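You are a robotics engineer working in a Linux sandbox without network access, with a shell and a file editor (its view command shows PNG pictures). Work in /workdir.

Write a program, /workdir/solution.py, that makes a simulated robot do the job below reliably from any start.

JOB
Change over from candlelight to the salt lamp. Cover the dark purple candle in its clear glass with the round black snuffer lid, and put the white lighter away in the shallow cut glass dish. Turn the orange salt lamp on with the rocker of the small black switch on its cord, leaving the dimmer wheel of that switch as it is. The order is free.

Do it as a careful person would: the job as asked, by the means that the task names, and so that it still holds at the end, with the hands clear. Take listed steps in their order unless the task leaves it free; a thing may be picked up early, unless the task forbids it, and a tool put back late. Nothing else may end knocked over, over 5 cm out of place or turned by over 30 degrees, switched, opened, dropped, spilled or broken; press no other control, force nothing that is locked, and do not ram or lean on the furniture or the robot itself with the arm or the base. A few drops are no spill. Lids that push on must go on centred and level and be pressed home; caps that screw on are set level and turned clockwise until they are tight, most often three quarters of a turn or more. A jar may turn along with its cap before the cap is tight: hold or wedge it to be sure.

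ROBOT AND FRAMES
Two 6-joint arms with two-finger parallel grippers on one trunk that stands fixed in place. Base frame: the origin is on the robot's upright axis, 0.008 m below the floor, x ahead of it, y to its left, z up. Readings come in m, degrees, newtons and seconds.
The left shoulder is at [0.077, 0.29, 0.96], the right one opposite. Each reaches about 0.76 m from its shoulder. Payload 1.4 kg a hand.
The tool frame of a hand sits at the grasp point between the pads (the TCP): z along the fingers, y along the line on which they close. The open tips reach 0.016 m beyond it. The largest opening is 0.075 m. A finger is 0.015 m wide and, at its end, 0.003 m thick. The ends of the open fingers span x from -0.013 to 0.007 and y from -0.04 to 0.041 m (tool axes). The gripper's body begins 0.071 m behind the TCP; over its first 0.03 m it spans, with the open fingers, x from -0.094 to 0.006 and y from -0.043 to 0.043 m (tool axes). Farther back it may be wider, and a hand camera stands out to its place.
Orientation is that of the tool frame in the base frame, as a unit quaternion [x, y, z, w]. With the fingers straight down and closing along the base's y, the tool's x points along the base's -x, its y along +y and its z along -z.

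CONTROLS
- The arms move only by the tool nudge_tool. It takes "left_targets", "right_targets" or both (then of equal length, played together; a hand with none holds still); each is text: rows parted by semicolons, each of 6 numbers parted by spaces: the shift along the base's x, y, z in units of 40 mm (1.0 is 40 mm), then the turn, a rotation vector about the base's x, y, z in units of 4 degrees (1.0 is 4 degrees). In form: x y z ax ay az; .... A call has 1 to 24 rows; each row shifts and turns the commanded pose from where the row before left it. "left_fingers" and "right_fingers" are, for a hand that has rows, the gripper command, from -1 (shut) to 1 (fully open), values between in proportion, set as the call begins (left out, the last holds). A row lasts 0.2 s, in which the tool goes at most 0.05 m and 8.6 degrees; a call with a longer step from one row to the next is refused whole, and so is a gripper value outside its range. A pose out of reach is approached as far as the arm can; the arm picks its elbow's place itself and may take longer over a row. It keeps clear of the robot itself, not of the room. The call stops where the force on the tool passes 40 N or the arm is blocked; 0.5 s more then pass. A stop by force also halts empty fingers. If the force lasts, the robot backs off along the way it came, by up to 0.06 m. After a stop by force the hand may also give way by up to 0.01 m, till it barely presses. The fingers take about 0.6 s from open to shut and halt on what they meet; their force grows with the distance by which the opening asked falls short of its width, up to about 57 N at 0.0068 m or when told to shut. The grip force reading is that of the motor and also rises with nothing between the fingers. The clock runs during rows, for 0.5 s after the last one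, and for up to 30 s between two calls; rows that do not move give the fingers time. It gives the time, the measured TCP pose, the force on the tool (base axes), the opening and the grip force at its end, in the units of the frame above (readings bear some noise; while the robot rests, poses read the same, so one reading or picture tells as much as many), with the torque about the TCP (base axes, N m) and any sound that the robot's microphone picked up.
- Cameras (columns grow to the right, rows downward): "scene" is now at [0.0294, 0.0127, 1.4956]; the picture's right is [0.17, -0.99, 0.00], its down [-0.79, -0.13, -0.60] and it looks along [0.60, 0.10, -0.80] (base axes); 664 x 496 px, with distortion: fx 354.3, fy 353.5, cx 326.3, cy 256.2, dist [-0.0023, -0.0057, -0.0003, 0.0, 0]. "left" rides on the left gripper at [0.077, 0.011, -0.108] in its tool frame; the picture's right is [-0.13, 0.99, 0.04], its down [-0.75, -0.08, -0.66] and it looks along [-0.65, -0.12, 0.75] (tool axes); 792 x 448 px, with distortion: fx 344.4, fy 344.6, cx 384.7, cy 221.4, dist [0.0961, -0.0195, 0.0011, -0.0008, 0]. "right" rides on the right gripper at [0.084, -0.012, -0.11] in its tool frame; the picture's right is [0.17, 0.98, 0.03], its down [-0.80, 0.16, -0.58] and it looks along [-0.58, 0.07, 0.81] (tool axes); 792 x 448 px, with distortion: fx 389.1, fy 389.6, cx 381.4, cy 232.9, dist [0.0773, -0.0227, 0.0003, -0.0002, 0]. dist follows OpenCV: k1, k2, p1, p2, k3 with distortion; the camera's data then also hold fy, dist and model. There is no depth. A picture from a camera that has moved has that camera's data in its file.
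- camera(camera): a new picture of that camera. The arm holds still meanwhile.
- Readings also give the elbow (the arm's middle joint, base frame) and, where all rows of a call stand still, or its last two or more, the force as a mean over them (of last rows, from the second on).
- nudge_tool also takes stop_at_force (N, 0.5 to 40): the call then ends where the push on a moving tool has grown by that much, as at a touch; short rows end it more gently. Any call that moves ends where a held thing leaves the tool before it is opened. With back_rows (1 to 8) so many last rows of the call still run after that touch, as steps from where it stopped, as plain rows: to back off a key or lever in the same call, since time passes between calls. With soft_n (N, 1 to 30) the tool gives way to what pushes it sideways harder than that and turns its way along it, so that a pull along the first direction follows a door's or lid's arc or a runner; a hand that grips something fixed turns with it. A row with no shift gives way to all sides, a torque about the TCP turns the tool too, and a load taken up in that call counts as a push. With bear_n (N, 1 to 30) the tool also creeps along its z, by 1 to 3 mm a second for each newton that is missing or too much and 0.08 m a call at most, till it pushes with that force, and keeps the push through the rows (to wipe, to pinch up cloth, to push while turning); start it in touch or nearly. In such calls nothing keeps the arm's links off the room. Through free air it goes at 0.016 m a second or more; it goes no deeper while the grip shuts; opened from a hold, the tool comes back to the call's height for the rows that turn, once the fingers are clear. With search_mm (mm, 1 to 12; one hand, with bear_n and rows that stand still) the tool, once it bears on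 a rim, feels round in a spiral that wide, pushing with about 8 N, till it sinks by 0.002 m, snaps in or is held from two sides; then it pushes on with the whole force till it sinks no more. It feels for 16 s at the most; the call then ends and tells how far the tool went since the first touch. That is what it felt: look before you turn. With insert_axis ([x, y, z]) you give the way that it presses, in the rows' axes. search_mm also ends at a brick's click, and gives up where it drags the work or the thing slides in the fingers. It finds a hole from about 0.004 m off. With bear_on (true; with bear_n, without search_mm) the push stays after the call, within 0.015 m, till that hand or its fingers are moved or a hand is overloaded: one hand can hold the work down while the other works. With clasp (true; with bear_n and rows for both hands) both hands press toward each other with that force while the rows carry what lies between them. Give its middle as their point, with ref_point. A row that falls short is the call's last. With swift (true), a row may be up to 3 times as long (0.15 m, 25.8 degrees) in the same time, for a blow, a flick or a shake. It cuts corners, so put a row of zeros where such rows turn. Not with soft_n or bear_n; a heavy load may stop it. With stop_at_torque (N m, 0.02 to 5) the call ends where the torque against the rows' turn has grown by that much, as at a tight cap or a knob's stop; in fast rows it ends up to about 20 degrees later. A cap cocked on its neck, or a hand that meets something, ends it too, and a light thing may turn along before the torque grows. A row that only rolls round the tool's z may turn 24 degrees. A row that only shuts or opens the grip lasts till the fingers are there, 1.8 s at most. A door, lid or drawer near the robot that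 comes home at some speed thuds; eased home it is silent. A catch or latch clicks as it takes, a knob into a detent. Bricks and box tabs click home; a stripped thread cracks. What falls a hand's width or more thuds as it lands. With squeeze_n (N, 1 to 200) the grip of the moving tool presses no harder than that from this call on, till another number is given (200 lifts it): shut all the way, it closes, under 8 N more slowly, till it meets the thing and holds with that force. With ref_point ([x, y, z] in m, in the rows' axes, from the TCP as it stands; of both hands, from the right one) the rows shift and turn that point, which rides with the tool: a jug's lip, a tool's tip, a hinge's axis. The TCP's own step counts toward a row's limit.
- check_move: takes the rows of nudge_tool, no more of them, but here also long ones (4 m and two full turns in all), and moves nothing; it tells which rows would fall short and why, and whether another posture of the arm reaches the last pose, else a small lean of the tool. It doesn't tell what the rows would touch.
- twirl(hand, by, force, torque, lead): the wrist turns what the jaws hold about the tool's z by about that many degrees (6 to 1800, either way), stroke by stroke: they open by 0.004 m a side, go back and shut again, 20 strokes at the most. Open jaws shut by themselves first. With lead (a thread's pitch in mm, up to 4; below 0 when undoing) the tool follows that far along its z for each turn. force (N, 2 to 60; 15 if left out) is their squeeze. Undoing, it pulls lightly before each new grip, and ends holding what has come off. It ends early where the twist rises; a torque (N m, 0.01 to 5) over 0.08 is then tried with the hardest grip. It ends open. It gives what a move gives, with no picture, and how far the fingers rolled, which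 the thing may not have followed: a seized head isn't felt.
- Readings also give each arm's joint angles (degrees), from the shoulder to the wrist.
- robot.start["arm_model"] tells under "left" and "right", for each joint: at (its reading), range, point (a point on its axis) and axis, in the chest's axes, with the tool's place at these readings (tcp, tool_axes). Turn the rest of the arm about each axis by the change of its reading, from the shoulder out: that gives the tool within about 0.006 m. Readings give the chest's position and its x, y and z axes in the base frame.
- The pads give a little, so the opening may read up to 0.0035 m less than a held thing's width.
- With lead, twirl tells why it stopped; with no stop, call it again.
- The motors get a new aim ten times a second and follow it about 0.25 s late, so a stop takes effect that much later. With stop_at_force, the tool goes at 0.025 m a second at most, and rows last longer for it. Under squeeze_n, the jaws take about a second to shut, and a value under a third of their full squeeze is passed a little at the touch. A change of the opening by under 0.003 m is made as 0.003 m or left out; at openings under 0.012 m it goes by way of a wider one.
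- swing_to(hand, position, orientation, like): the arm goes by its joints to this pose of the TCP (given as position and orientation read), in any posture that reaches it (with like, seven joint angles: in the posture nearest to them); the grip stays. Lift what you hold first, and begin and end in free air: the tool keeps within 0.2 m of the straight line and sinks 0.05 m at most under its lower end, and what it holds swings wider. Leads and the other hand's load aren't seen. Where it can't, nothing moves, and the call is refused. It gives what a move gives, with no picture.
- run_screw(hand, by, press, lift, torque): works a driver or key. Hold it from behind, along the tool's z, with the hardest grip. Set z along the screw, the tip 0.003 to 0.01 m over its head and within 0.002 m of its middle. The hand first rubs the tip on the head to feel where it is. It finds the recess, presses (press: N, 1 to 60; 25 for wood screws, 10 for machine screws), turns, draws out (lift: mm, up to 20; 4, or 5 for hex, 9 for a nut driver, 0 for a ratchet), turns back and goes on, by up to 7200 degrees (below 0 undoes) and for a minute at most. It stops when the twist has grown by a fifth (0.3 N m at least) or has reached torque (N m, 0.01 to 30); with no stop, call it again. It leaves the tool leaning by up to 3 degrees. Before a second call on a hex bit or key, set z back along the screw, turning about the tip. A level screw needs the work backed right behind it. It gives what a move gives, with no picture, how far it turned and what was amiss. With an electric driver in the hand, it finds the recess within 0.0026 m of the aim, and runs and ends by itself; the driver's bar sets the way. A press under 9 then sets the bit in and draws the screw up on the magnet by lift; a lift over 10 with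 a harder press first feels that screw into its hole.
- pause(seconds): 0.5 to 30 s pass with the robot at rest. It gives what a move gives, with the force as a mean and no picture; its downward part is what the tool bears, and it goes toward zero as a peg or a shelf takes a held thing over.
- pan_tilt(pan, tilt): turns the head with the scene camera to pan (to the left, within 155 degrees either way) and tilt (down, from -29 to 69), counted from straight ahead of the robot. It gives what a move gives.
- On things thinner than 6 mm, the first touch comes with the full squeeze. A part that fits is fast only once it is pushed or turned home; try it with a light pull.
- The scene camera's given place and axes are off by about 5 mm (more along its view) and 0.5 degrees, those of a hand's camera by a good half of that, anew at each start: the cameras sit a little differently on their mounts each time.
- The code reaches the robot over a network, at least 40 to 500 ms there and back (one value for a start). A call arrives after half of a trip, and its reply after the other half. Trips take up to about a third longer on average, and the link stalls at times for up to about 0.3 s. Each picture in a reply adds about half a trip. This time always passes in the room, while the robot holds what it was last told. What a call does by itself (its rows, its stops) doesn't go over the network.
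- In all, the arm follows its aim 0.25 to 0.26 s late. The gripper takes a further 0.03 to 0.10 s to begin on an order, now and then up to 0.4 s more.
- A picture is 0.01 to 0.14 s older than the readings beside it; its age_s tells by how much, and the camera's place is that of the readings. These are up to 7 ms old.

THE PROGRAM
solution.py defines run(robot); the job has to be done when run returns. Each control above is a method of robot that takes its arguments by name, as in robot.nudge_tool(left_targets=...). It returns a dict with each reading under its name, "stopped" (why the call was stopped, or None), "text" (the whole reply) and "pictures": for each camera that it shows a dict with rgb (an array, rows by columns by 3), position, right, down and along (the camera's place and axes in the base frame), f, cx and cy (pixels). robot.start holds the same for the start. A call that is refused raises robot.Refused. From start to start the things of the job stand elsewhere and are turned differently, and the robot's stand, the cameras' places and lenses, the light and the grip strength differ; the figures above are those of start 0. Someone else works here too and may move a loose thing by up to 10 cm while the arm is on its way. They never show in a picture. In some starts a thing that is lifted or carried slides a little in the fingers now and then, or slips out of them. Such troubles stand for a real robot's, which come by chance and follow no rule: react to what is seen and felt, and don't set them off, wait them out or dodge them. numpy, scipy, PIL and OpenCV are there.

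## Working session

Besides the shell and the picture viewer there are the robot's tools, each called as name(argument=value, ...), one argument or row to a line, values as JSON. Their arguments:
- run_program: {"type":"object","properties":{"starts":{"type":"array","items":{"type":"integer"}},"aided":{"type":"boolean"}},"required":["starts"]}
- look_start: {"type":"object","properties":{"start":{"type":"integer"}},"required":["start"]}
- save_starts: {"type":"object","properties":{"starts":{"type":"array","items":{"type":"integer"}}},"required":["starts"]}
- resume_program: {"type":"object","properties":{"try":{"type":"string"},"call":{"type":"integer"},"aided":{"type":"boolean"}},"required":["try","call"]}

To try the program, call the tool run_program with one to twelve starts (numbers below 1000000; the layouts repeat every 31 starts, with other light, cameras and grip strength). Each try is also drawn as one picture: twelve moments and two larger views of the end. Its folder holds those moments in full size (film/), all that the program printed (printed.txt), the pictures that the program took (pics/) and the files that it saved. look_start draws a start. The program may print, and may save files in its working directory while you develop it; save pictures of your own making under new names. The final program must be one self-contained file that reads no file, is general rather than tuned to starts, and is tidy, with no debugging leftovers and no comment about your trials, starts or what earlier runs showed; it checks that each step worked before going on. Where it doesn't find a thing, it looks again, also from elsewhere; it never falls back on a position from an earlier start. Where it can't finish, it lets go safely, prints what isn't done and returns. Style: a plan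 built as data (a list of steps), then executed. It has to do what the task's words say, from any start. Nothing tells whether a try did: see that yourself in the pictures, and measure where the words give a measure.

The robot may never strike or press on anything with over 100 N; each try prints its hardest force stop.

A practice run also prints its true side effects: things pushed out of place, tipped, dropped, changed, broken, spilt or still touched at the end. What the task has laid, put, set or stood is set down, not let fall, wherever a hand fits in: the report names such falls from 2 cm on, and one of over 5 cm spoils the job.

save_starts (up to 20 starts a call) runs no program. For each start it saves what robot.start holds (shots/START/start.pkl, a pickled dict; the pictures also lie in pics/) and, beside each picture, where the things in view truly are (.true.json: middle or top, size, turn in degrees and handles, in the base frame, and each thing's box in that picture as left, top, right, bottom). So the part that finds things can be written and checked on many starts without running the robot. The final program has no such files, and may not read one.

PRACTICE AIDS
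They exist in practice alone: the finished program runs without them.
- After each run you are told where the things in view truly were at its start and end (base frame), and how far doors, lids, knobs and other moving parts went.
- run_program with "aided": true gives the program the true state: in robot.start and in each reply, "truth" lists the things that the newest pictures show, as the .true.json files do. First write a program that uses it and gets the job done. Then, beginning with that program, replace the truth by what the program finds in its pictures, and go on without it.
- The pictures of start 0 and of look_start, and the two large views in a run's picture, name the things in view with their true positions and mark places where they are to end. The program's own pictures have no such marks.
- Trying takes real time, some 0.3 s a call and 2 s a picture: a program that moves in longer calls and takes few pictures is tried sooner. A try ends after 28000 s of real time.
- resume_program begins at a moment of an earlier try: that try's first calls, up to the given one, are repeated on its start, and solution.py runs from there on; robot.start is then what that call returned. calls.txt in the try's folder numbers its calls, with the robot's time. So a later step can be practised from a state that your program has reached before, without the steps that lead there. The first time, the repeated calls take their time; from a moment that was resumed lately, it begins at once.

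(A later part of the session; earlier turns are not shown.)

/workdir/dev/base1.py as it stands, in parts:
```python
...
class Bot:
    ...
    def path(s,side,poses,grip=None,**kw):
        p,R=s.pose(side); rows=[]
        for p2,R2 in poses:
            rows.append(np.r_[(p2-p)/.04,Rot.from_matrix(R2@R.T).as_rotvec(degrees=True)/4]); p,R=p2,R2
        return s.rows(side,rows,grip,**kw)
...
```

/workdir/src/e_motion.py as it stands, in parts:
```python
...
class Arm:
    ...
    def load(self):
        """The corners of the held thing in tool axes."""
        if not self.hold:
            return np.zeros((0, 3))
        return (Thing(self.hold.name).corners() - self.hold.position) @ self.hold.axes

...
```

View /workdir/c305.png

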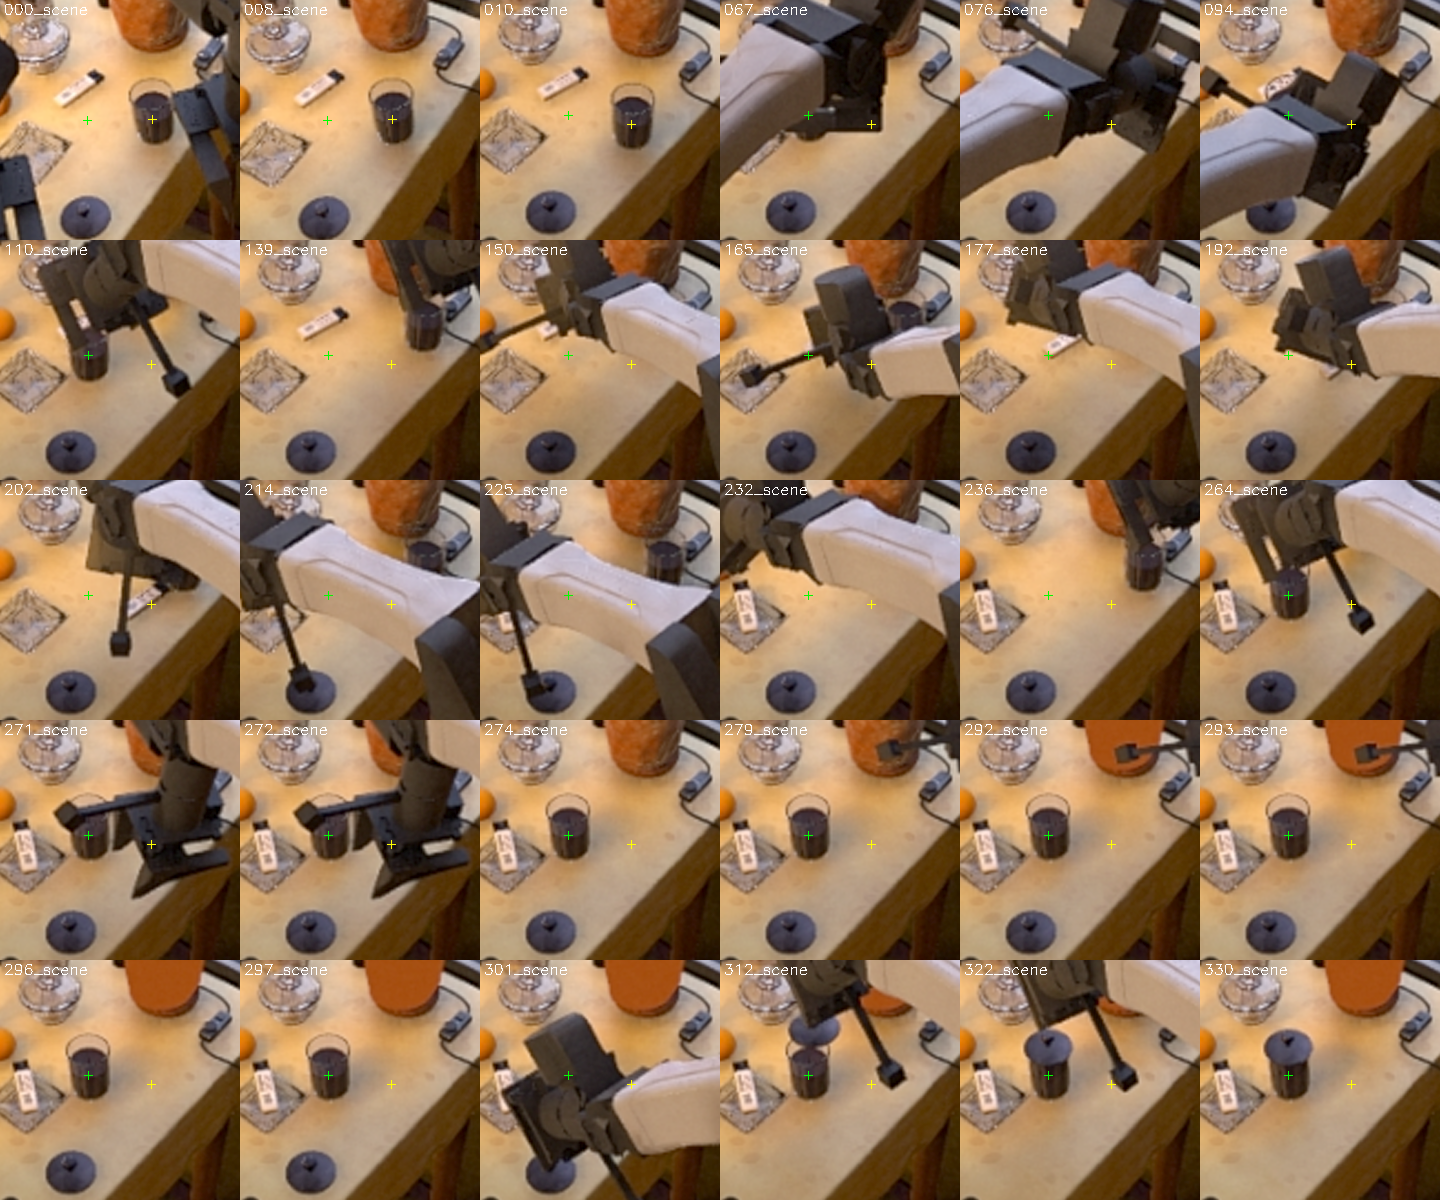

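View /workdir/c303.png

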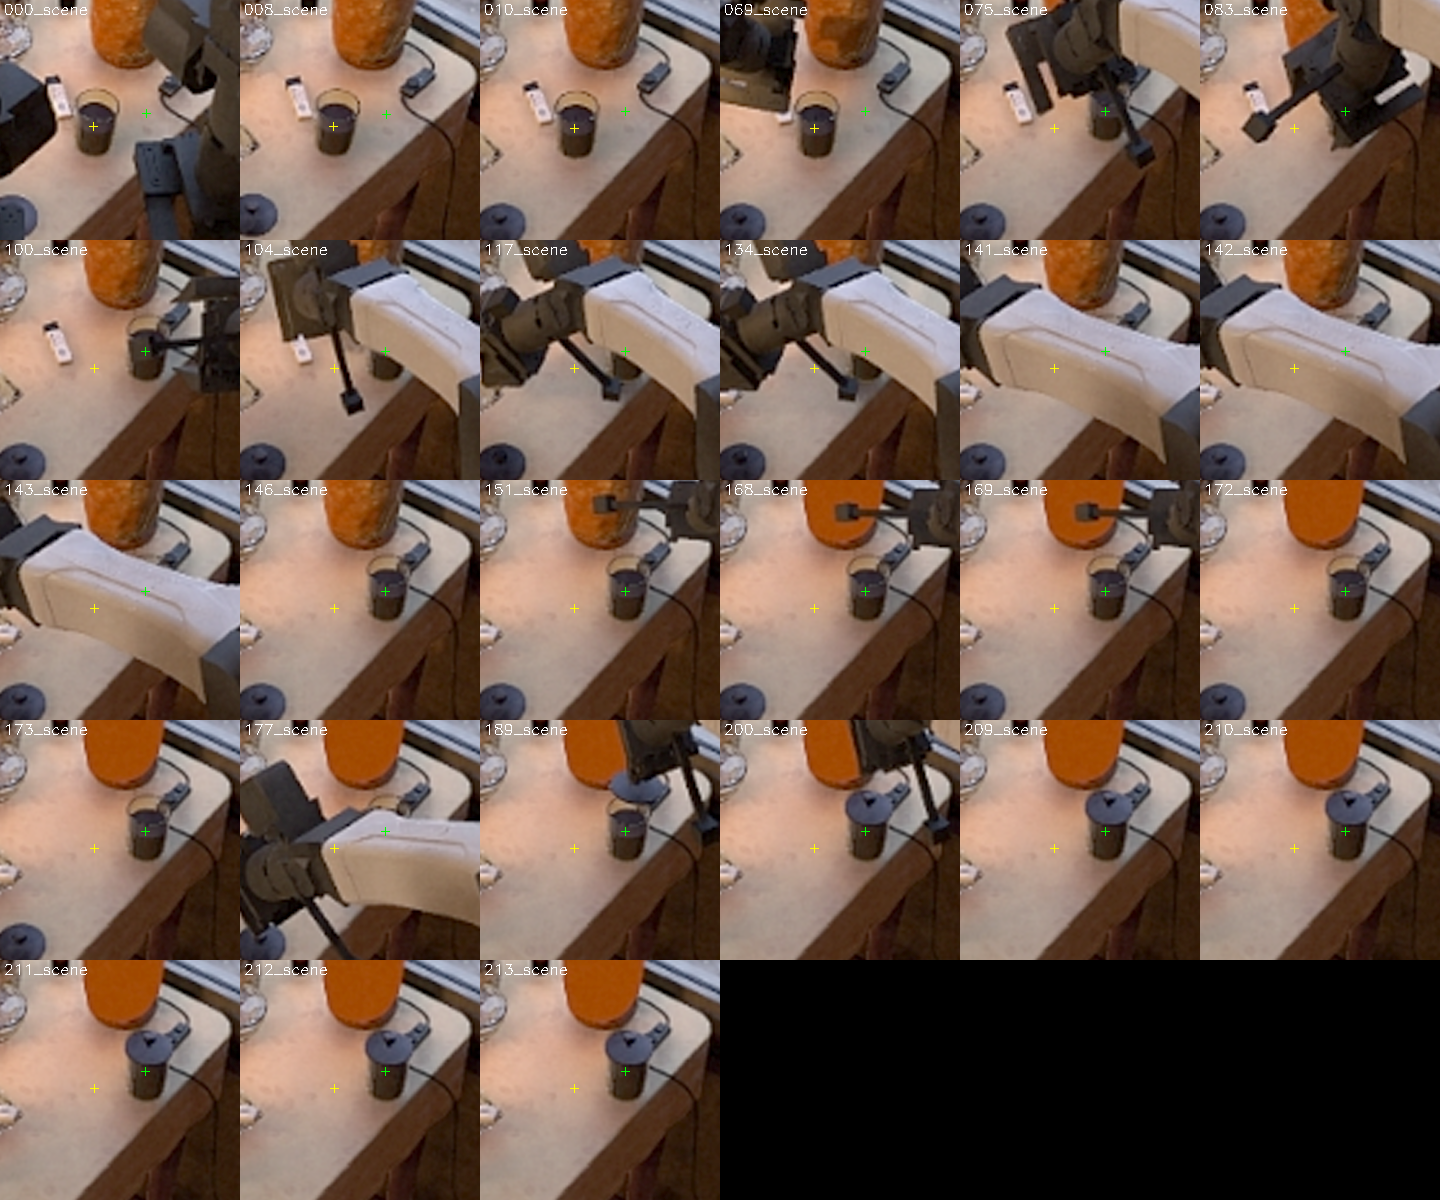

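View /workdir/c306.png

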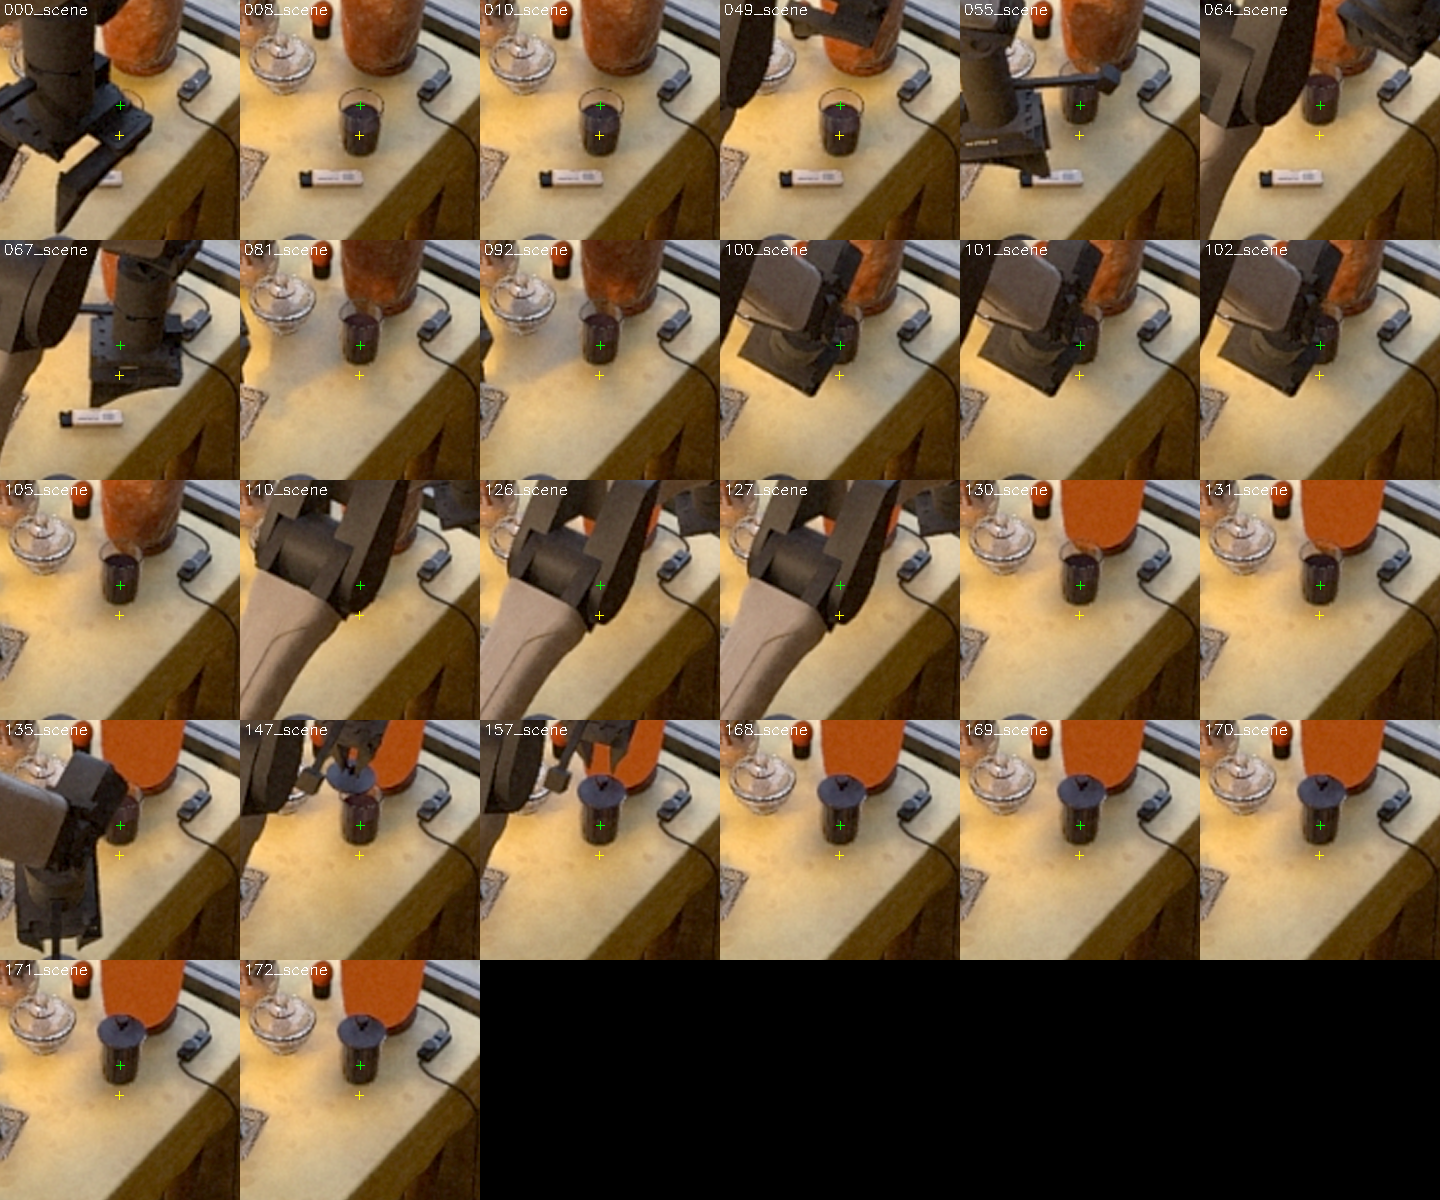

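```bash
cd /workdir && python3 - <<'EOF'
import glob, json, os, numpy as np
for run, lo, hi in (('051_start305', 10, 70), ('050_start303', 66, 77), ('051_start306', 46, 57)):
    print(run)
    for f in sorted(glob.glob(f'runs/{run}/pics/*.json')):
        n = os.path.basename(f)[:-5]
        if 'scene' in n or not lo <= int(n[:3]) <= hi: continue
        c = json.load(open(f))
        if int(n[:3]) > hi - 14: print('  ', n, np.round(c['position'], 3))
EOF
python3 dev/t78.py 051_start305 "[0.626,-0.125,0.791]" "[0.654,-0.044,0.791]" c305b.png left,right 48 80
```

```text
051_start305
   057_right [0.531 0.053 0.991]
   061_left [ 0.424 -0.07   1.112]
   064_left [ 0.405 -0.047  0.914]
   066_left [0.518 0.064 1.035]
   070_left [ 0.482 -0.153  1.008]
050_start303
   066_left [0.438 0.161 1.053]
   068_left [0.624 0.126 1.026]
   074_right [ 0.488 -0.138  0.928]
   077_right [ 0.552 -0.142  0.997]
051_start306
   047_left [0.439 0.562 1.094]
   054_left [0.439 0.391 0.94 ]
   057_left [0.418 0.381 0.974]
11
```

View /workdir/c305b.png

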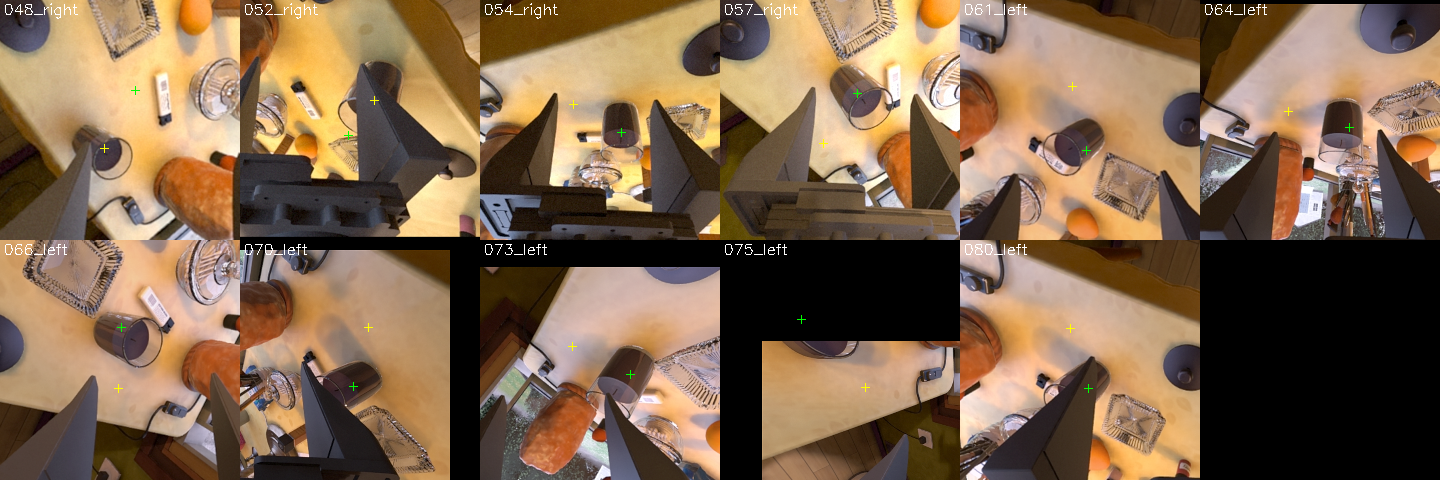

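run_program(
  starts=[310,311,312,313,314],
)

```text
start 310: the program ran to its end; ended at 410 s after 200 calls; force stops 0; side effects: none; picture: runs/052_start310/film.png
truly, at the start (base frame, m): candle snuffer lid middle [0.497, 0.099, 0.781], turned -46.0 degrees; glass candle middle [0.595, 0.013, 0.806], turned 65.0 degrees; lighter middle [0.689, -0.005, 0.774], turned 113.0 degrees; cut glass dish middle [0.6, 0.14, 0.779], turned -143.0 degrees; salt lamp switch middle [0.774, -0.145, 0.782], turned to -12.0 degrees (shut -12.0, open 12.0); lipstick cap middle [0.4, 0.164, 0.817], turned -129.0 degrees; lipstick middle [0.4, 0.164, 0.801], turned -129.0 degrees; lipstick cap middle [0.462, 0.197, 0.817], turned -134.0 degrees; lipstick middle [0.462, 0.197, 0.801], turned -134.0 degrees; lipstick cap middle [0.492, 0.239, 0.817], turned -124.0 degrees; lipstick middle [0.492, 0.239, 0.801], turned -124.0 degrees; palette lid middle [0.563, 0.328, 0.778], turned to -0.0 degrees (shut 0.0, open 135.0); eyeshadow palette middle [0.563, 0.328, 0.772], turned -37.0 degrees; eyeshadow pot lid middle [0.643, 0.292, 0.788], turned -97.0 degrees; eyeshadow pot middle [0.643, 0.292, 0.778], turned -97.0 degrees; lighter button middle [0.68, 0.031, 0.774], slid to -0.0 (shut 0.0, open 0.004)
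truly, at the end (base frame, m): candle snuffer lid middle [0.596, 0.01, 0.857], turned -70.0 degrees; glass candle middle [0.595, 0.013, 0.806], turned 65.0 degrees; lighter middle [0.586, 0.137, 0.792], turned -171.0 degrees; cut glass dish middle [0.6, 0.14, 0.779], turned -143.0 degrees; salt lamp switch middle [0.773, -0.145, 0.782], turned to 12.0 degrees (shut -12.0, open 12.0)
truly, parts that move: salt lamp switch turns from -12 (shut) to 12 (open) degrees: -12 at the start, -12 to 12 on the way, 12 at the end; palette lid turns from 0 (shut) to 135 (open) degrees: -0 at the start, -0 to -0 on the way, -0 at the end; lighter button slides from 0 (shut) to 4 (open) mm: -0 at the start, -0 to -0 on the way, -0 at the end; dimmer dial turns from -120 (shut) to 120 (open) degrees: 120 at the start, 120 to 120 on the way, 120 at the end; sliding window slides from 0 (shut) to 400 (open) mm: 0 at the start, 0 to 0 on the way, 0 at the end

start 311: the program ran to its end; ended at 246 s after 151 calls; force stops 0; side effects: none; picture: runs/052_start311/film.png
truly, at the start (base frame, m): candle snuffer lid middle [0.426, -0.307, 0.767], turned 67.0 degrees; glass candle middle [0.467, -0.47, 0.792], turned 115.0 degrees; lighter middle [0.539, -0.498, 0.76], turned -68.0 degrees; cut glass dish middle [0.554, -0.343, 0.765], turned 34.0 degrees; salt lamp switch middle [0.464, -0.649, 0.768], turned to -12.0 degrees (shut -12.0, open 12.0); lipstick cap middle [0.438, -0.171, 0.803], turned 143.0 degrees; lipstick middle [0.438, -0.171, 0.787], turned 143.0 degrees; lipstick cap middle [0.471, -0.238, 0.803], turned -176.0 degrees; lipstick middle [0.471, -0.238, 0.787], turned -176.0 degrees; lipstick cap middle [0.504, -0.189, 0.803],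 turned 165.0 degrees; lipstick middle [0.504, -0.189, 0.787], turned 165.0 degrees; dimmer dial middle [0.461, -0.618, 0.772], turned to 120.0 degrees (shut -120.0, open 120.0); cord switch middle [0.462, -0.633, 0.761], turned 96.0 degrees; salt lamp middle [0.563, -0.64, 0.851], turned 95.0 degrees; palette lid middle [0.6, -0.163, 0.765], turned to -0.0 degrees (shut 0.0, open 135.0); eyeshadow palette middle [0.6, -0.163, 0.758], turned -114.0 degrees
truly, at the end (base frame, m): candle snuffer lid middle [0.467, -0.47, 0.843], turned 73.0 degrees; glass candle middle [0.466, -0.469, 0.792], turned 115.0 degrees; lighter middle [0.543, -0.34, 0.778], turned -12.0 degrees; cut glass dish middle [0.554, -0.343, 0.765], turned 34.0 degrees; salt lamp switch middle [0.464, -0.648, 0.768], turned to 12.0 degrees (shut -12.0, open 12.0)
truly, parts that move: salt lamp switch turns from -12 (shut) to 12 (open) degrees: -12 at the start, -12 to 12 on the way, 12 at the end; dimmer dial turns from -120 (shut) to 120 (open) degrees: 120 at the start, 120 to 120 on the way, 120 at the end; palette lid turns from 0 (shut) to 135 (open) degrees: -0 at the start, -0 to -0 on the way, -0 at the end; sliding window slides from 0 (shut) to 400 (open) mm: 0 at the start, 0 to 0 on the way, 0 at the end; lighter button slides from 0 (shut) to 4 (open) mm: -0 at the start, -0 to -0 on the way, -0 at the end

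start 312: the program ran to its end; ended at 483 s after 219 calls; force stops 0; side effects: none; picture: runs/052_start312/film.png
truly, at the start (base frame, m): candle snuffer lid middle [0.461, 0.041, 0.78], turned 47.0 degrees; glass candle middle [0.648, -0.035, 0.805], turned -151.0 degrees; lighter middle [0.674, 0.078, 0.772], turned -68.0 degrees; cut glass dish middle [0.585, 0.115, 0.778], turned -113.0 degrees; salt lamp switch middle [0.75, -0.17, 0.781], turned to -12.0 degrees (shut -12.0, open 12.0); lipstick cap middle [0.391, 0.13, 0.816], turned -151.0 degrees; lipstick middle [0.391, 0.13, 0.8], turned -151.0 degrees; lipstick cap middle [0.448, 0.185, 0.816], turned -120.0 degrees; lipstick middle [0.448, 0.185, 0.8], turned -120.0 degrees; lipstick cap middle [0.493, 0.12, 0.816], turned -152.0 degrees; lipstick middle [0.493, 0.12, 0.8], turned -152.0 degrees; palette lid middle [0.51, 0.294, 0.777], turned to -0.0 degrees (shut 0.0, open 135.0); eyeshadow palette middle [0.51, 0.294, 0.771], turned -22.0 degrees; eyeshadow pot lid middle [0.628, 0.214, 0.787], turned -130.0 degrees; eyeshadow pot middle [0.628, 0.214, 0.777], turned -130.0 degrees; nail polish cap middle [0.686, 0.216, 0.804], turned -142.0 degrees
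truly, at the end (base frame, m): candle snuffer lid middle [0.639, -0.095, 0.856], turned 23.0 degrees; glass candle middle [0.637, -0.095, 0.805], turned -152.0 degrees; lighter middle [0.582, 0.127, 0.79], turned -71.0 degrees; cut glass dish middle [0.586, 0.114, 0.778], turned -112.0 degrees; salt lamp switch middle [0.749, -0.17, 0.781], turned to 12.0 degrees (shut -12.0, open 12.0)
truly, parts that move: salt lamp switch turns from -12 (shut) to 12 (open) degrees: -12 at the start, -12 to 12 on the way, 12 at the end; palette lid turns from 0 (shut) to 135 (open) degrees: -0 at the start, -0 to -0 on the way, -0 at the end; lighter button slides from 0 (shut) to 4 (open) mm: -0 at the start, -0 to -0 on the way, -0 at the end; dimmer dial turns from -120 (shut) to 120 (open) degrees: 120 at the start, 120 to 120 on the way, 120 at the end
Setback: the candle is no longer where it was

start 313: the program ran to its end; ended at 389 s after 160 calls; force stops 0; side effects: none; picture: runs/052_start313/film.png
truly, at the start (base frame, m): candle snuffer lid middle [0.49, -0.009, 0.77], turned 127.0 degrees; glass candle middle [0.618, -0.112, 0.795], turned -10.0 degrees; lighter middle [0.668, -0.045, 0.763], turned -55.0 degrees; cut glass dish middle [0.605, 0.038, 0.768], turned -154.0 degrees; salt lamp switch middle [0.728, -0.269, 0.771], turned to -12.0 degrees (shut -12.0, open 12.0); lipstick cap middle [0.415, 0.085, 0.806], turned -85.0 degrees; lipstick middle [0.415, 0.085, 0.79], turned -85.0 degrees; lipstick cap middle [0.508, 0.065, 0.806], turned -79.0 degrees; lipstick cap middle [0.51, 0.146, 0.806], turned -115.0 degrees; lipstick middle [0.508, 0.065, 0.79], turned -79.0 degrees; lipstick middle [0.51, 0.146, 0.79],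 turned -115.0 degrees; palette lid middle [0.581, 0.211, 0.768], turned to -0.0 degrees (shut 0.0, open 135.0); eyeshadow palette middle [0.581, 0.211, 0.761], turned -68.0 degrees; eyeshadow pot lid middle [0.679, 0.162, 0.777], turned -118.0 degrees; dimmer dial middle [0.707, -0.247, 0.775], turned to 120.0 degrees (shut -120.0, open 120.0); eyeshadow pot middle [0.679, 0.162, 0.768], turned -118.0 degrees
truly, at the end (base frame, m): candle snuffer lid middle [0.618, -0.112, 0.846], turned 109.0 degrees; glass candle middle [0.618, -0.112, 0.795], turned -10.0 degrees; lighter middle [0.607, 0.053, 0.781], turned -86.0 degrees; cut glass dish middle [0.605, 0.038, 0.768], turned -154.0 degrees; salt lamp switch middle [0.728, -0.269, 0.771], turned to 12.0 degrees (shut -12.0, open 12.0)
truly, parts that move: salt lamp switch turns from -12 (shut) to 12 (open) degrees: -12 at the start, -12 to 12 on the way, 12 at the end; palette lid turns from 0 (shut) to 135 (open) degrees: -0 at the start, -0 to -0 on the way, -0 at the end; dimmer dial turns from -120 (shut) to 120 (open) degrees: 120 at the start, 120 to 120 on the way, 120 at the end; lighter button slides from 0 (shut) to 4 (open) mm: -0 at the start, -0 to -0 on the way, -0 at the end; sliding window slides from 0 (shut) to 400 (open) mm: 0 at the start, 0 to 0 on the way, 0 at the end

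start 314: the program ran to its end; ended at 464 s after 228 calls; force stops 0; side effects: none; picture: runs/052_start314/film.png
truly, at the start (base frame, m): candle snuffer lid middle [0.497, -0.033, 0.765], turned -131.0 degrees; glass candle middle [0.591, -0.116, 0.79], turned -129.0 degrees; lighter middle [0.698, -0.066, 0.758], turned -93.0 degrees; cut glass dish middle [0.592, 0.052, 0.763], turned -117.0 degrees; salt lamp switch middle [0.728, -0.252, 0.766], turned to -12.0 degrees (shut -12.0, open 12.0); lipstick cap middle [0.355, 0.082, 0.801], turned -82.0 degrees; lipstick middle [0.355, 0.082, 0.785], turned -82.0 degrees; lipstick cap middle [0.441, 0.129, 0.801], turned -159.0 degrees; lipstick middle [0.441, 0.129, 0.785], turned -159.0 degrees; lipstick cap middle [0.479, 0.092, 0.801], turned -148.0 degrees; lipstick middle [0.479, 0.092, 0.785], turned -148.0 degrees; palette lid middle [0.55, 0.22, 0.763], turned to -0.0 degrees (shut 0.0, open 135.0); eyeshadow palette middle [0.55, 0.22, 0.756], turned -65.0 degrees; dimmer dial middle [0.705, -0.231, 0.77], turned to 120.0 degrees (shut -120.0, open 120.0); lighter button middle [0.69, -0.103, 0.758], slid to -0.0 (shut 0.0, open 0.004); cord switch middle [0.716, -0.241, 0.759], turned 137.0 degrees
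truly, at the end (base frame, m): candle snuffer lid middle [0.652, -0.161, 0.841], turned -133.0 degrees; glass candle middle [0.652, -0.163, 0.79], turned -133.0 degrees; lighter middle [0.612, 0.058, 0.777], turned -154.0 degrees; cut glass dish middle [0.592, 0.052, 0.763], turned -117.0 degrees; salt lamp switch middle [0.728, -0.251, 0.766], turned to 12.0 degrees (shut -12.0, open 12.0)
truly, parts that move: salt lamp switch turns from -12 (shut) to 12 (open) degrees: -12 at the start, -12 to 12 on the way, 12 at the end; palette lid turns from 0 (shut) to 135 (open) degrees: -0 at the start, -0 to -0 on the way, -0 at the end; dimmer dial turns from -120 (shut) to 120 (open) degrees: 120 at the start, 120 to 120 on the way, 120 at the end; lighter button slides from 0 (shut) to 4 (open) mm: -0 at the start, -0 to -0 on the way, -0 at the end
Setback: the candle is no longer where it was
Setback: the right arm was stopped: stopped in row 6 (right hand): the held thing left the tool; the commanded pose is now the measured one
```

```bash
cd /workdir && python3 dev/t78.py 052_start314 "[0.592,0.052,0.763]" "[0.652,-0.163,0.79]" c314.png scene 50 400; grep -n -v -E 'nudge_tool$|camera$|pan_tilt$|pause$' runs/052_start314/calls.txt | head
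```

```text
27
```

View /workdir/c314.png

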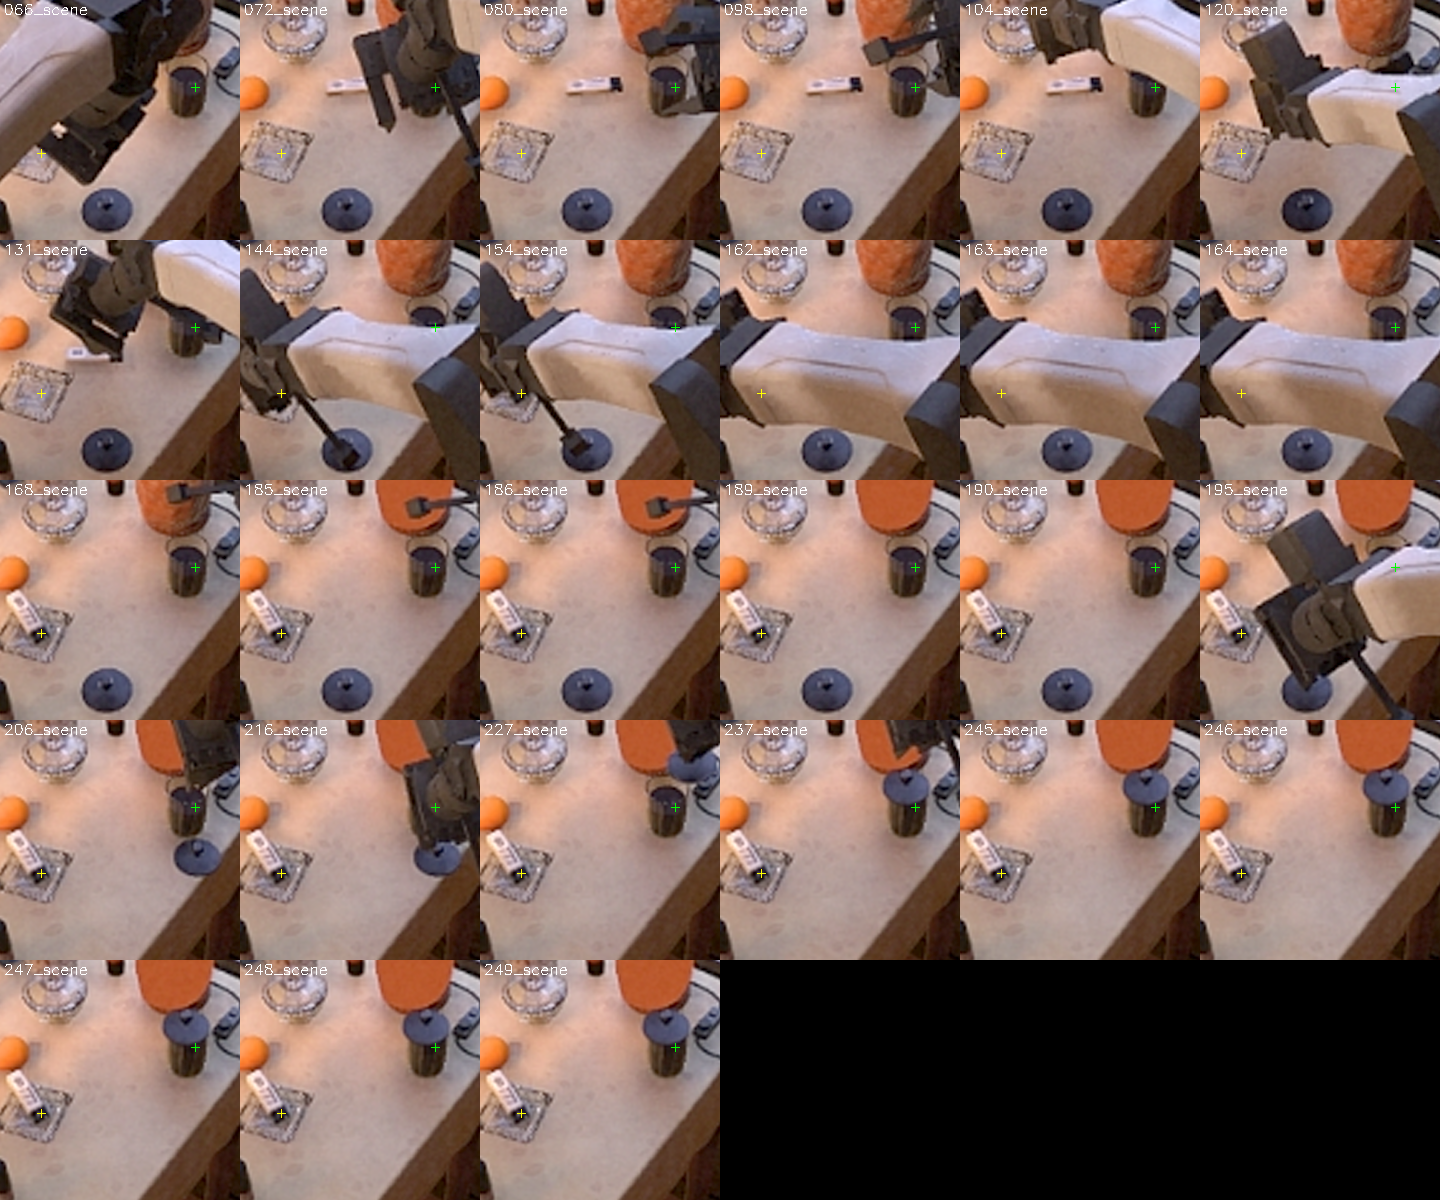

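run_program(
  starts=[315,316,317,318,319],
)

```text
start 315: the program ran to its end; ended at 332 s after 155 calls; force stops 0; side effects: none; picture: runs/053_start315/film.png
truly, at the start (base frame, m): candle snuffer lid middle [0.644, 0.209, 0.768], turned 8.0 degrees; glass candle middle [0.584, 0.067, 0.793], turned 143.0 degrees; lighter middle [0.747, 0.093, 0.76], turned -43.0 degrees; cut glass dish middle [0.543, 0.159, 0.766], turned -142.0 degrees; salt lamp switch middle [0.748, -0.098, 0.769], turned to -12.0 degrees (shut -12.0, open 12.0); lipstick cap middle [0.411, 0.272, 0.804], turned -174.0 degrees; lipstick middle [0.411, 0.272, 0.788], turned -174.0 degrees; lipstick cap middle [0.487, 0.287, 0.804], turned -112.0 degrees; lipstick middle [0.487, 0.287, 0.788], turned -112.0 degrees; lipstick cap middle [0.534, 0.331, 0.804], turned -108.0 degrees; lipstick middle [0.534, 0.331, 0.788], turned -108.0 degrees; palette lid middle [0.614, 0.332, 0.765], turned to -0.0 degrees (shut 0.0, open 135.0); eyeshadow palette middle [0.614, 0.332, 0.759], turned -60.0 degrees; eyeshadow pot lid middle [0.687, 0.354, 0.775], turned 173.0 degrees; eyeshadow pot middle [0.687, 0.354, 0.765], turned 173.0 degrees; nail polish cap middle [0.748, 0.293, 0.792], turned -151.0 degrees
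truly, at the end (base frame, m): candle snuffer lid middle [0.585, 0.066, 0.844], turned -28.0 degrees; glass candle middle [0.584, 0.067, 0.793], turned 143.0 degrees; lighter middle [0.532, 0.161, 0.778], turned -8.0 degrees; cut glass dish middle [0.543, 0.159, 0.766], turned -142.0 degrees; salt lamp switch middle [0.748, -0.098, 0.769], turned to 12.0 degrees (shut -12.0, open 12.0)
truly, parts that move: salt lamp switch turns from -12 (shut) to 12 (open) degrees: -12 at the start, -12 to 12 on the way, 12 at the end; palette lid turns from 0 (shut) to 135 (open) degrees: -0 at the start, -0 to -0 on the way, -0 at the end; dimmer dial turns from -120 (shut) to 120 (open) degrees: 120 at the start, 120 to 120 on the way, 120 at the end; lighter button slides from 0 (shut) to 4 (open) mm: -0 at the start, -0 to -0 on the way, -0 at the end; sliding window slides from 0 (shut) to 400 (open) mm: 0 at the start, 0 to 0 on the way, 0 at the end

start 316: the program ran to its end; ended at 355 s after 169 calls; force stops 0; side effects: none; picture: runs/053_start316/film.png
truly, at the start (base frame, m): candle snuffer lid middle [0.5, 0.03, 0.78], turned 46.0 degrees; glass candle middle [0.562, -0.026, 0.805], turned -42.0 degrees; lighter middle [0.629, -0.13, 0.773], turned -41.0 degrees; cut glass dish middle [0.641, 0.033, 0.778], turned -37.0 degrees; lipstick cap middle [0.453, 0.087, 0.816], turned -147.0 degrees; lipstick cap middle [0.407, 0.111, 0.816], turned -164.0 degrees; lipstick cap middle [0.483, 0.147, 0.816], turned -78.0 degrees; lipstick middle [0.453, 0.087, 0.8], turned -147.0 degrees; lipstick middle [0.407, 0.111, 0.8], turned -164.0 degrees; lipstick middle [0.483, 0.147, 0.8], turned -78.0 degrees; lighter button middle [0.653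, -0.159, 0.773], slid to -0.0 (shut 0.0, open 0.004); palette lid middle [0.538, 0.199, 0.778], turned to -0.0 degrees (shut 0.0, open 135.0); eyeshadow palette middle [0.538, 0.199, 0.771], turned -71.0 degrees; swatch card middle [0.627, 0.307, 0.767], turned -125.0 degrees
truly, at the end (base frame, m): candle snuffer lid middle [0.562, -0.024, 0.856], turned 52.0 degrees; glass candle middle [0.562, -0.026, 0.805], turned -42.0 degrees; lighter middle [0.653, 0.039, 0.791], turned 25.0 degrees; cut glass dish middle [0.641, 0.033, 0.778], turned -37.0 degrees; salt lamp switch middle [0.762, -0.223, 0.781], turned to 12.0 degrees (shut -12.0, open 12.0)
truly, parts that move: lighter button slides from 0 (shut) to 4 (open) mm: -0 at the start, -0 to -0 on the way, -0 at the end; palette lid turns from 0 (shut) to 135 (open) degrees: -0 at the start, -0 to -0 on the way, -0 at the end; salt lamp switch turns from -12 (shut) to 12 (open) degrees: -12 at the start, -12 to 12 on the way, 12 at the end; dimmer dial turns from -120 (shut) to 120 (open) degrees: 120 at the start, 120 to 120 on the way, 120 at the end

start 317: the program ran to its end; ended at 254 s after 143 calls; force stops 0; side effects: none; picture: runs/053_start317/film.png
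truly, at the start (base frame, m): candle snuffer lid middle [0.322, 0.439, 0.783], turned -173.0 degrees; glass candle middle [0.52, 0.484, 0.808], turned 159.0 degrees; lighter middle [0.411, 0.491, 0.775], turned -110.0 degrees; cut glass dish middle [0.314, 0.531, 0.781], turned -98.0 degrees; lipstick cap middle [0.171, 0.476, 0.819], turned -130.0 degrees; lipstick cap middle [0.203, 0.515, 0.819], turned -106.0 degrees; lighter button middle [0.392, 0.458, 0.775], slid to -0.0 (shut 0.0, open 0.004); lipstick middle [0.203, 0.515, 0.803], turned -106.0 degrees; lipstick cap middle [0.23, 0.562, 0.819], turned -96.0 degrees
truly, at the end (base frame, m): candle snuffer lid middle [0.521, 0.483, 0.859], turned 175.0 degrees; glass candle middle [0.52, 0.484, 0.808], turned 159.0 degrees; lighter middle [0.324, 0.546, 0.794], turned -136.0 degrees; cut glass dish middle [0.314, 0.532, 0.781], turned -98.0 degrees; salt lamp switch middle [0.66, 0.447, 0.784], turned to 12.0 degrees (shut -12.0, open 12.0)
truly, parts that move: lighter button slides from 0 (shut) to 4 (open) mm: -0 at the start, -0 to -0 on the way, -0 at the end; dimmer dial turns from -120 (shut) to 120 (open) degrees: 120 at the start, 120 to 120 on the way, 120 at the end; salt lamp switch turns from -12 (shut) to 12 (open) degrees: -12 at the start, -12 to 12 on the way, 12 at the end; palette lid turns from 0 (shut) to 135 (open) degrees: -0 at the start, -0 to -0 on the way, -0 at the end

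start 318: the program ran to its end; ended at 356 s after 193 calls; force stops 0; side effects: none; picture: runs/053_start318/film.png
truly, at the start (base frame, m): candle snuffer lid middle [0.606, 0.139, 0.774], turned 157.0 degrees; glass candle middle [0.64, -0.057, 0.799], turned 127.0 degrees; lighter middle [0.654, 0.02, 0.766], turned -34.0 degrees; cut glass dish middle [0.55, 0.067, 0.772], turned -120.0 degrees; salt lamp switch middle [0.775, -0.156, 0.775], turned to -12.0 degrees (shut -12.0, open 12.0); lipstick cap middle [0.453, 0.133, 0.81], turned -106.0 degrees; lipstick cap middle [0.438, 0.191, 0.81], turned -139.0 degrees; lipstick middle [0.453, 0.133, 0.794], turned -106.0 degrees; lipstick middle [0.438, 0.191, 0.794], turned -139.0 degrees; palette lid middle [0.547, 0.264, 0.771], turned to -0.0 degrees (shut 0.0, open 135.0); eyeshadow palette middle [0.547, 0.264, 0.765], turned -46.0 degrees; lipstick cap middle [0.529, 0.17, 0.81], turned -150.0 degrees; lipstick middle [0.529, 0.17, 0.794], turned -150.0 degrees; swatch card middle [0.635, 0.373, 0.761], turned -125.0 degrees
truly, at the end (base frame, m): candle snuffer lid middle [0.642, -0.059, 0.85], turned 150.0 degrees; glass candle middle [0.64, -0.057, 0.799], turned 127.0 degrees; lighter middle [0.536, 0.06, 0.785], turned 18.0 degrees; cut glass dish middle [0.549, 0.065, 0.772], turned -119.0 degrees
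truly, parts that move: salt lamp switch turns from -12 (shut) to 12 (open) degrees: -12 at the start, -12 to 12 on the way, 12 at the end; palette lid turns from 0 (shut) to 135 (open) degrees: -0 at the start, -0 to -0 on the way, -0 at the end; lighter button slides from 0 (shut) to 4 (open) mm: -0 at the start, -0 to -0 on the way, -0 at the end; dimmer dial turns from -120 (shut) to 120 (open) degrees: 120 at the start, 120 to 120 on the way, 120 at the end

start 319: the program ran to its end; ended at 314 s after 157 calls; force stops 0; side effects: none; picture: runs/053_start319/film.png
truly, at the start (base frame, m): candle snuffer lid middle [0.508, 0.026, 0.768], turned -89.0 degrees; glass candle middle [0.633, -0.107, 0.793], turned -11.0 degrees; lighter middle [0.708, -0.031, 0.761], turned 152.0 degrees; cut glass dish middle [0.612, 0.099, 0.766], turned -149.0 degrees; salt lamp switch middle [0.738, -0.208, 0.77], turned to -12.0 degrees (shut -12.0, open 12.0); lipstick cap middle [0.424, 0.12, 0.805], turned -169.0 degrees; lipstick middle [0.424, 0.12, 0.788], turned -169.0 degrees; lipstick cap middle [0.46, 0.09, 0.805], turned -149.0 degrees; lipstick middle [0.46, 0.09, 0.788], turned -149.0 degrees; lipstick cap middle [0.518, 0.192, 0.805], turned 180.0 degrees; lipstick middle [0.518, 0.192, 0.788], turned 180.0 degrees; palette lid middle [0.598, 0.238, 0.766], turned to -0.0 degrees (shut 0.0, open 135.0); eyeshadow palette middle [0.598, 0.238, 0.759], turned -82.0 degrees; eyeshadow pot lid middle [0.661, 0.187, 0.775], turned -137.0 degrees; eyeshadow pot middle [0.661, 0.187, 0.766], turned -137.0 degrees; lighter button middle [0.678, -0.008, 0.761], slid to -0.0 (shut 0.0, open 0.004)
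truly, at the end (base frame, m): candle snuffer lid middle [0.632, -0.108, 0.844], turned -112.0 degrees; glass candle middle [0.633, -0.107, 0.793], turned -11.0 degrees; lighter middle [0.602, 0.089, 0.78], turned -134.0 degrees; cut glass dish middle [0.612, 0.1, 0.766], turned -149.0 degrees; salt lamp switch middle [0.738, -0.207, 0.77], turned to 12.0 degrees (shut -12.0, open 12.0)
truly, parts that move: salt lamp switch turns from -12 (shut) to 12 (open) degrees: -12 at the start, -12 to 12 on the way, 12 at the end; palette lid turns from 0 (shut) to 135 (open) degrees: -0 at the start, -0 to -0 on the way, -0 at the end; lighter button slides from 0 (shut) to 4 (open) mm: -0 at the start, -0 to -0 on the way, -0 at the end; dimmer dial turns from -120 (shut) to 120 (open) degrees: 120 at the start, 120 to 120 on the way, 120 at the end
```

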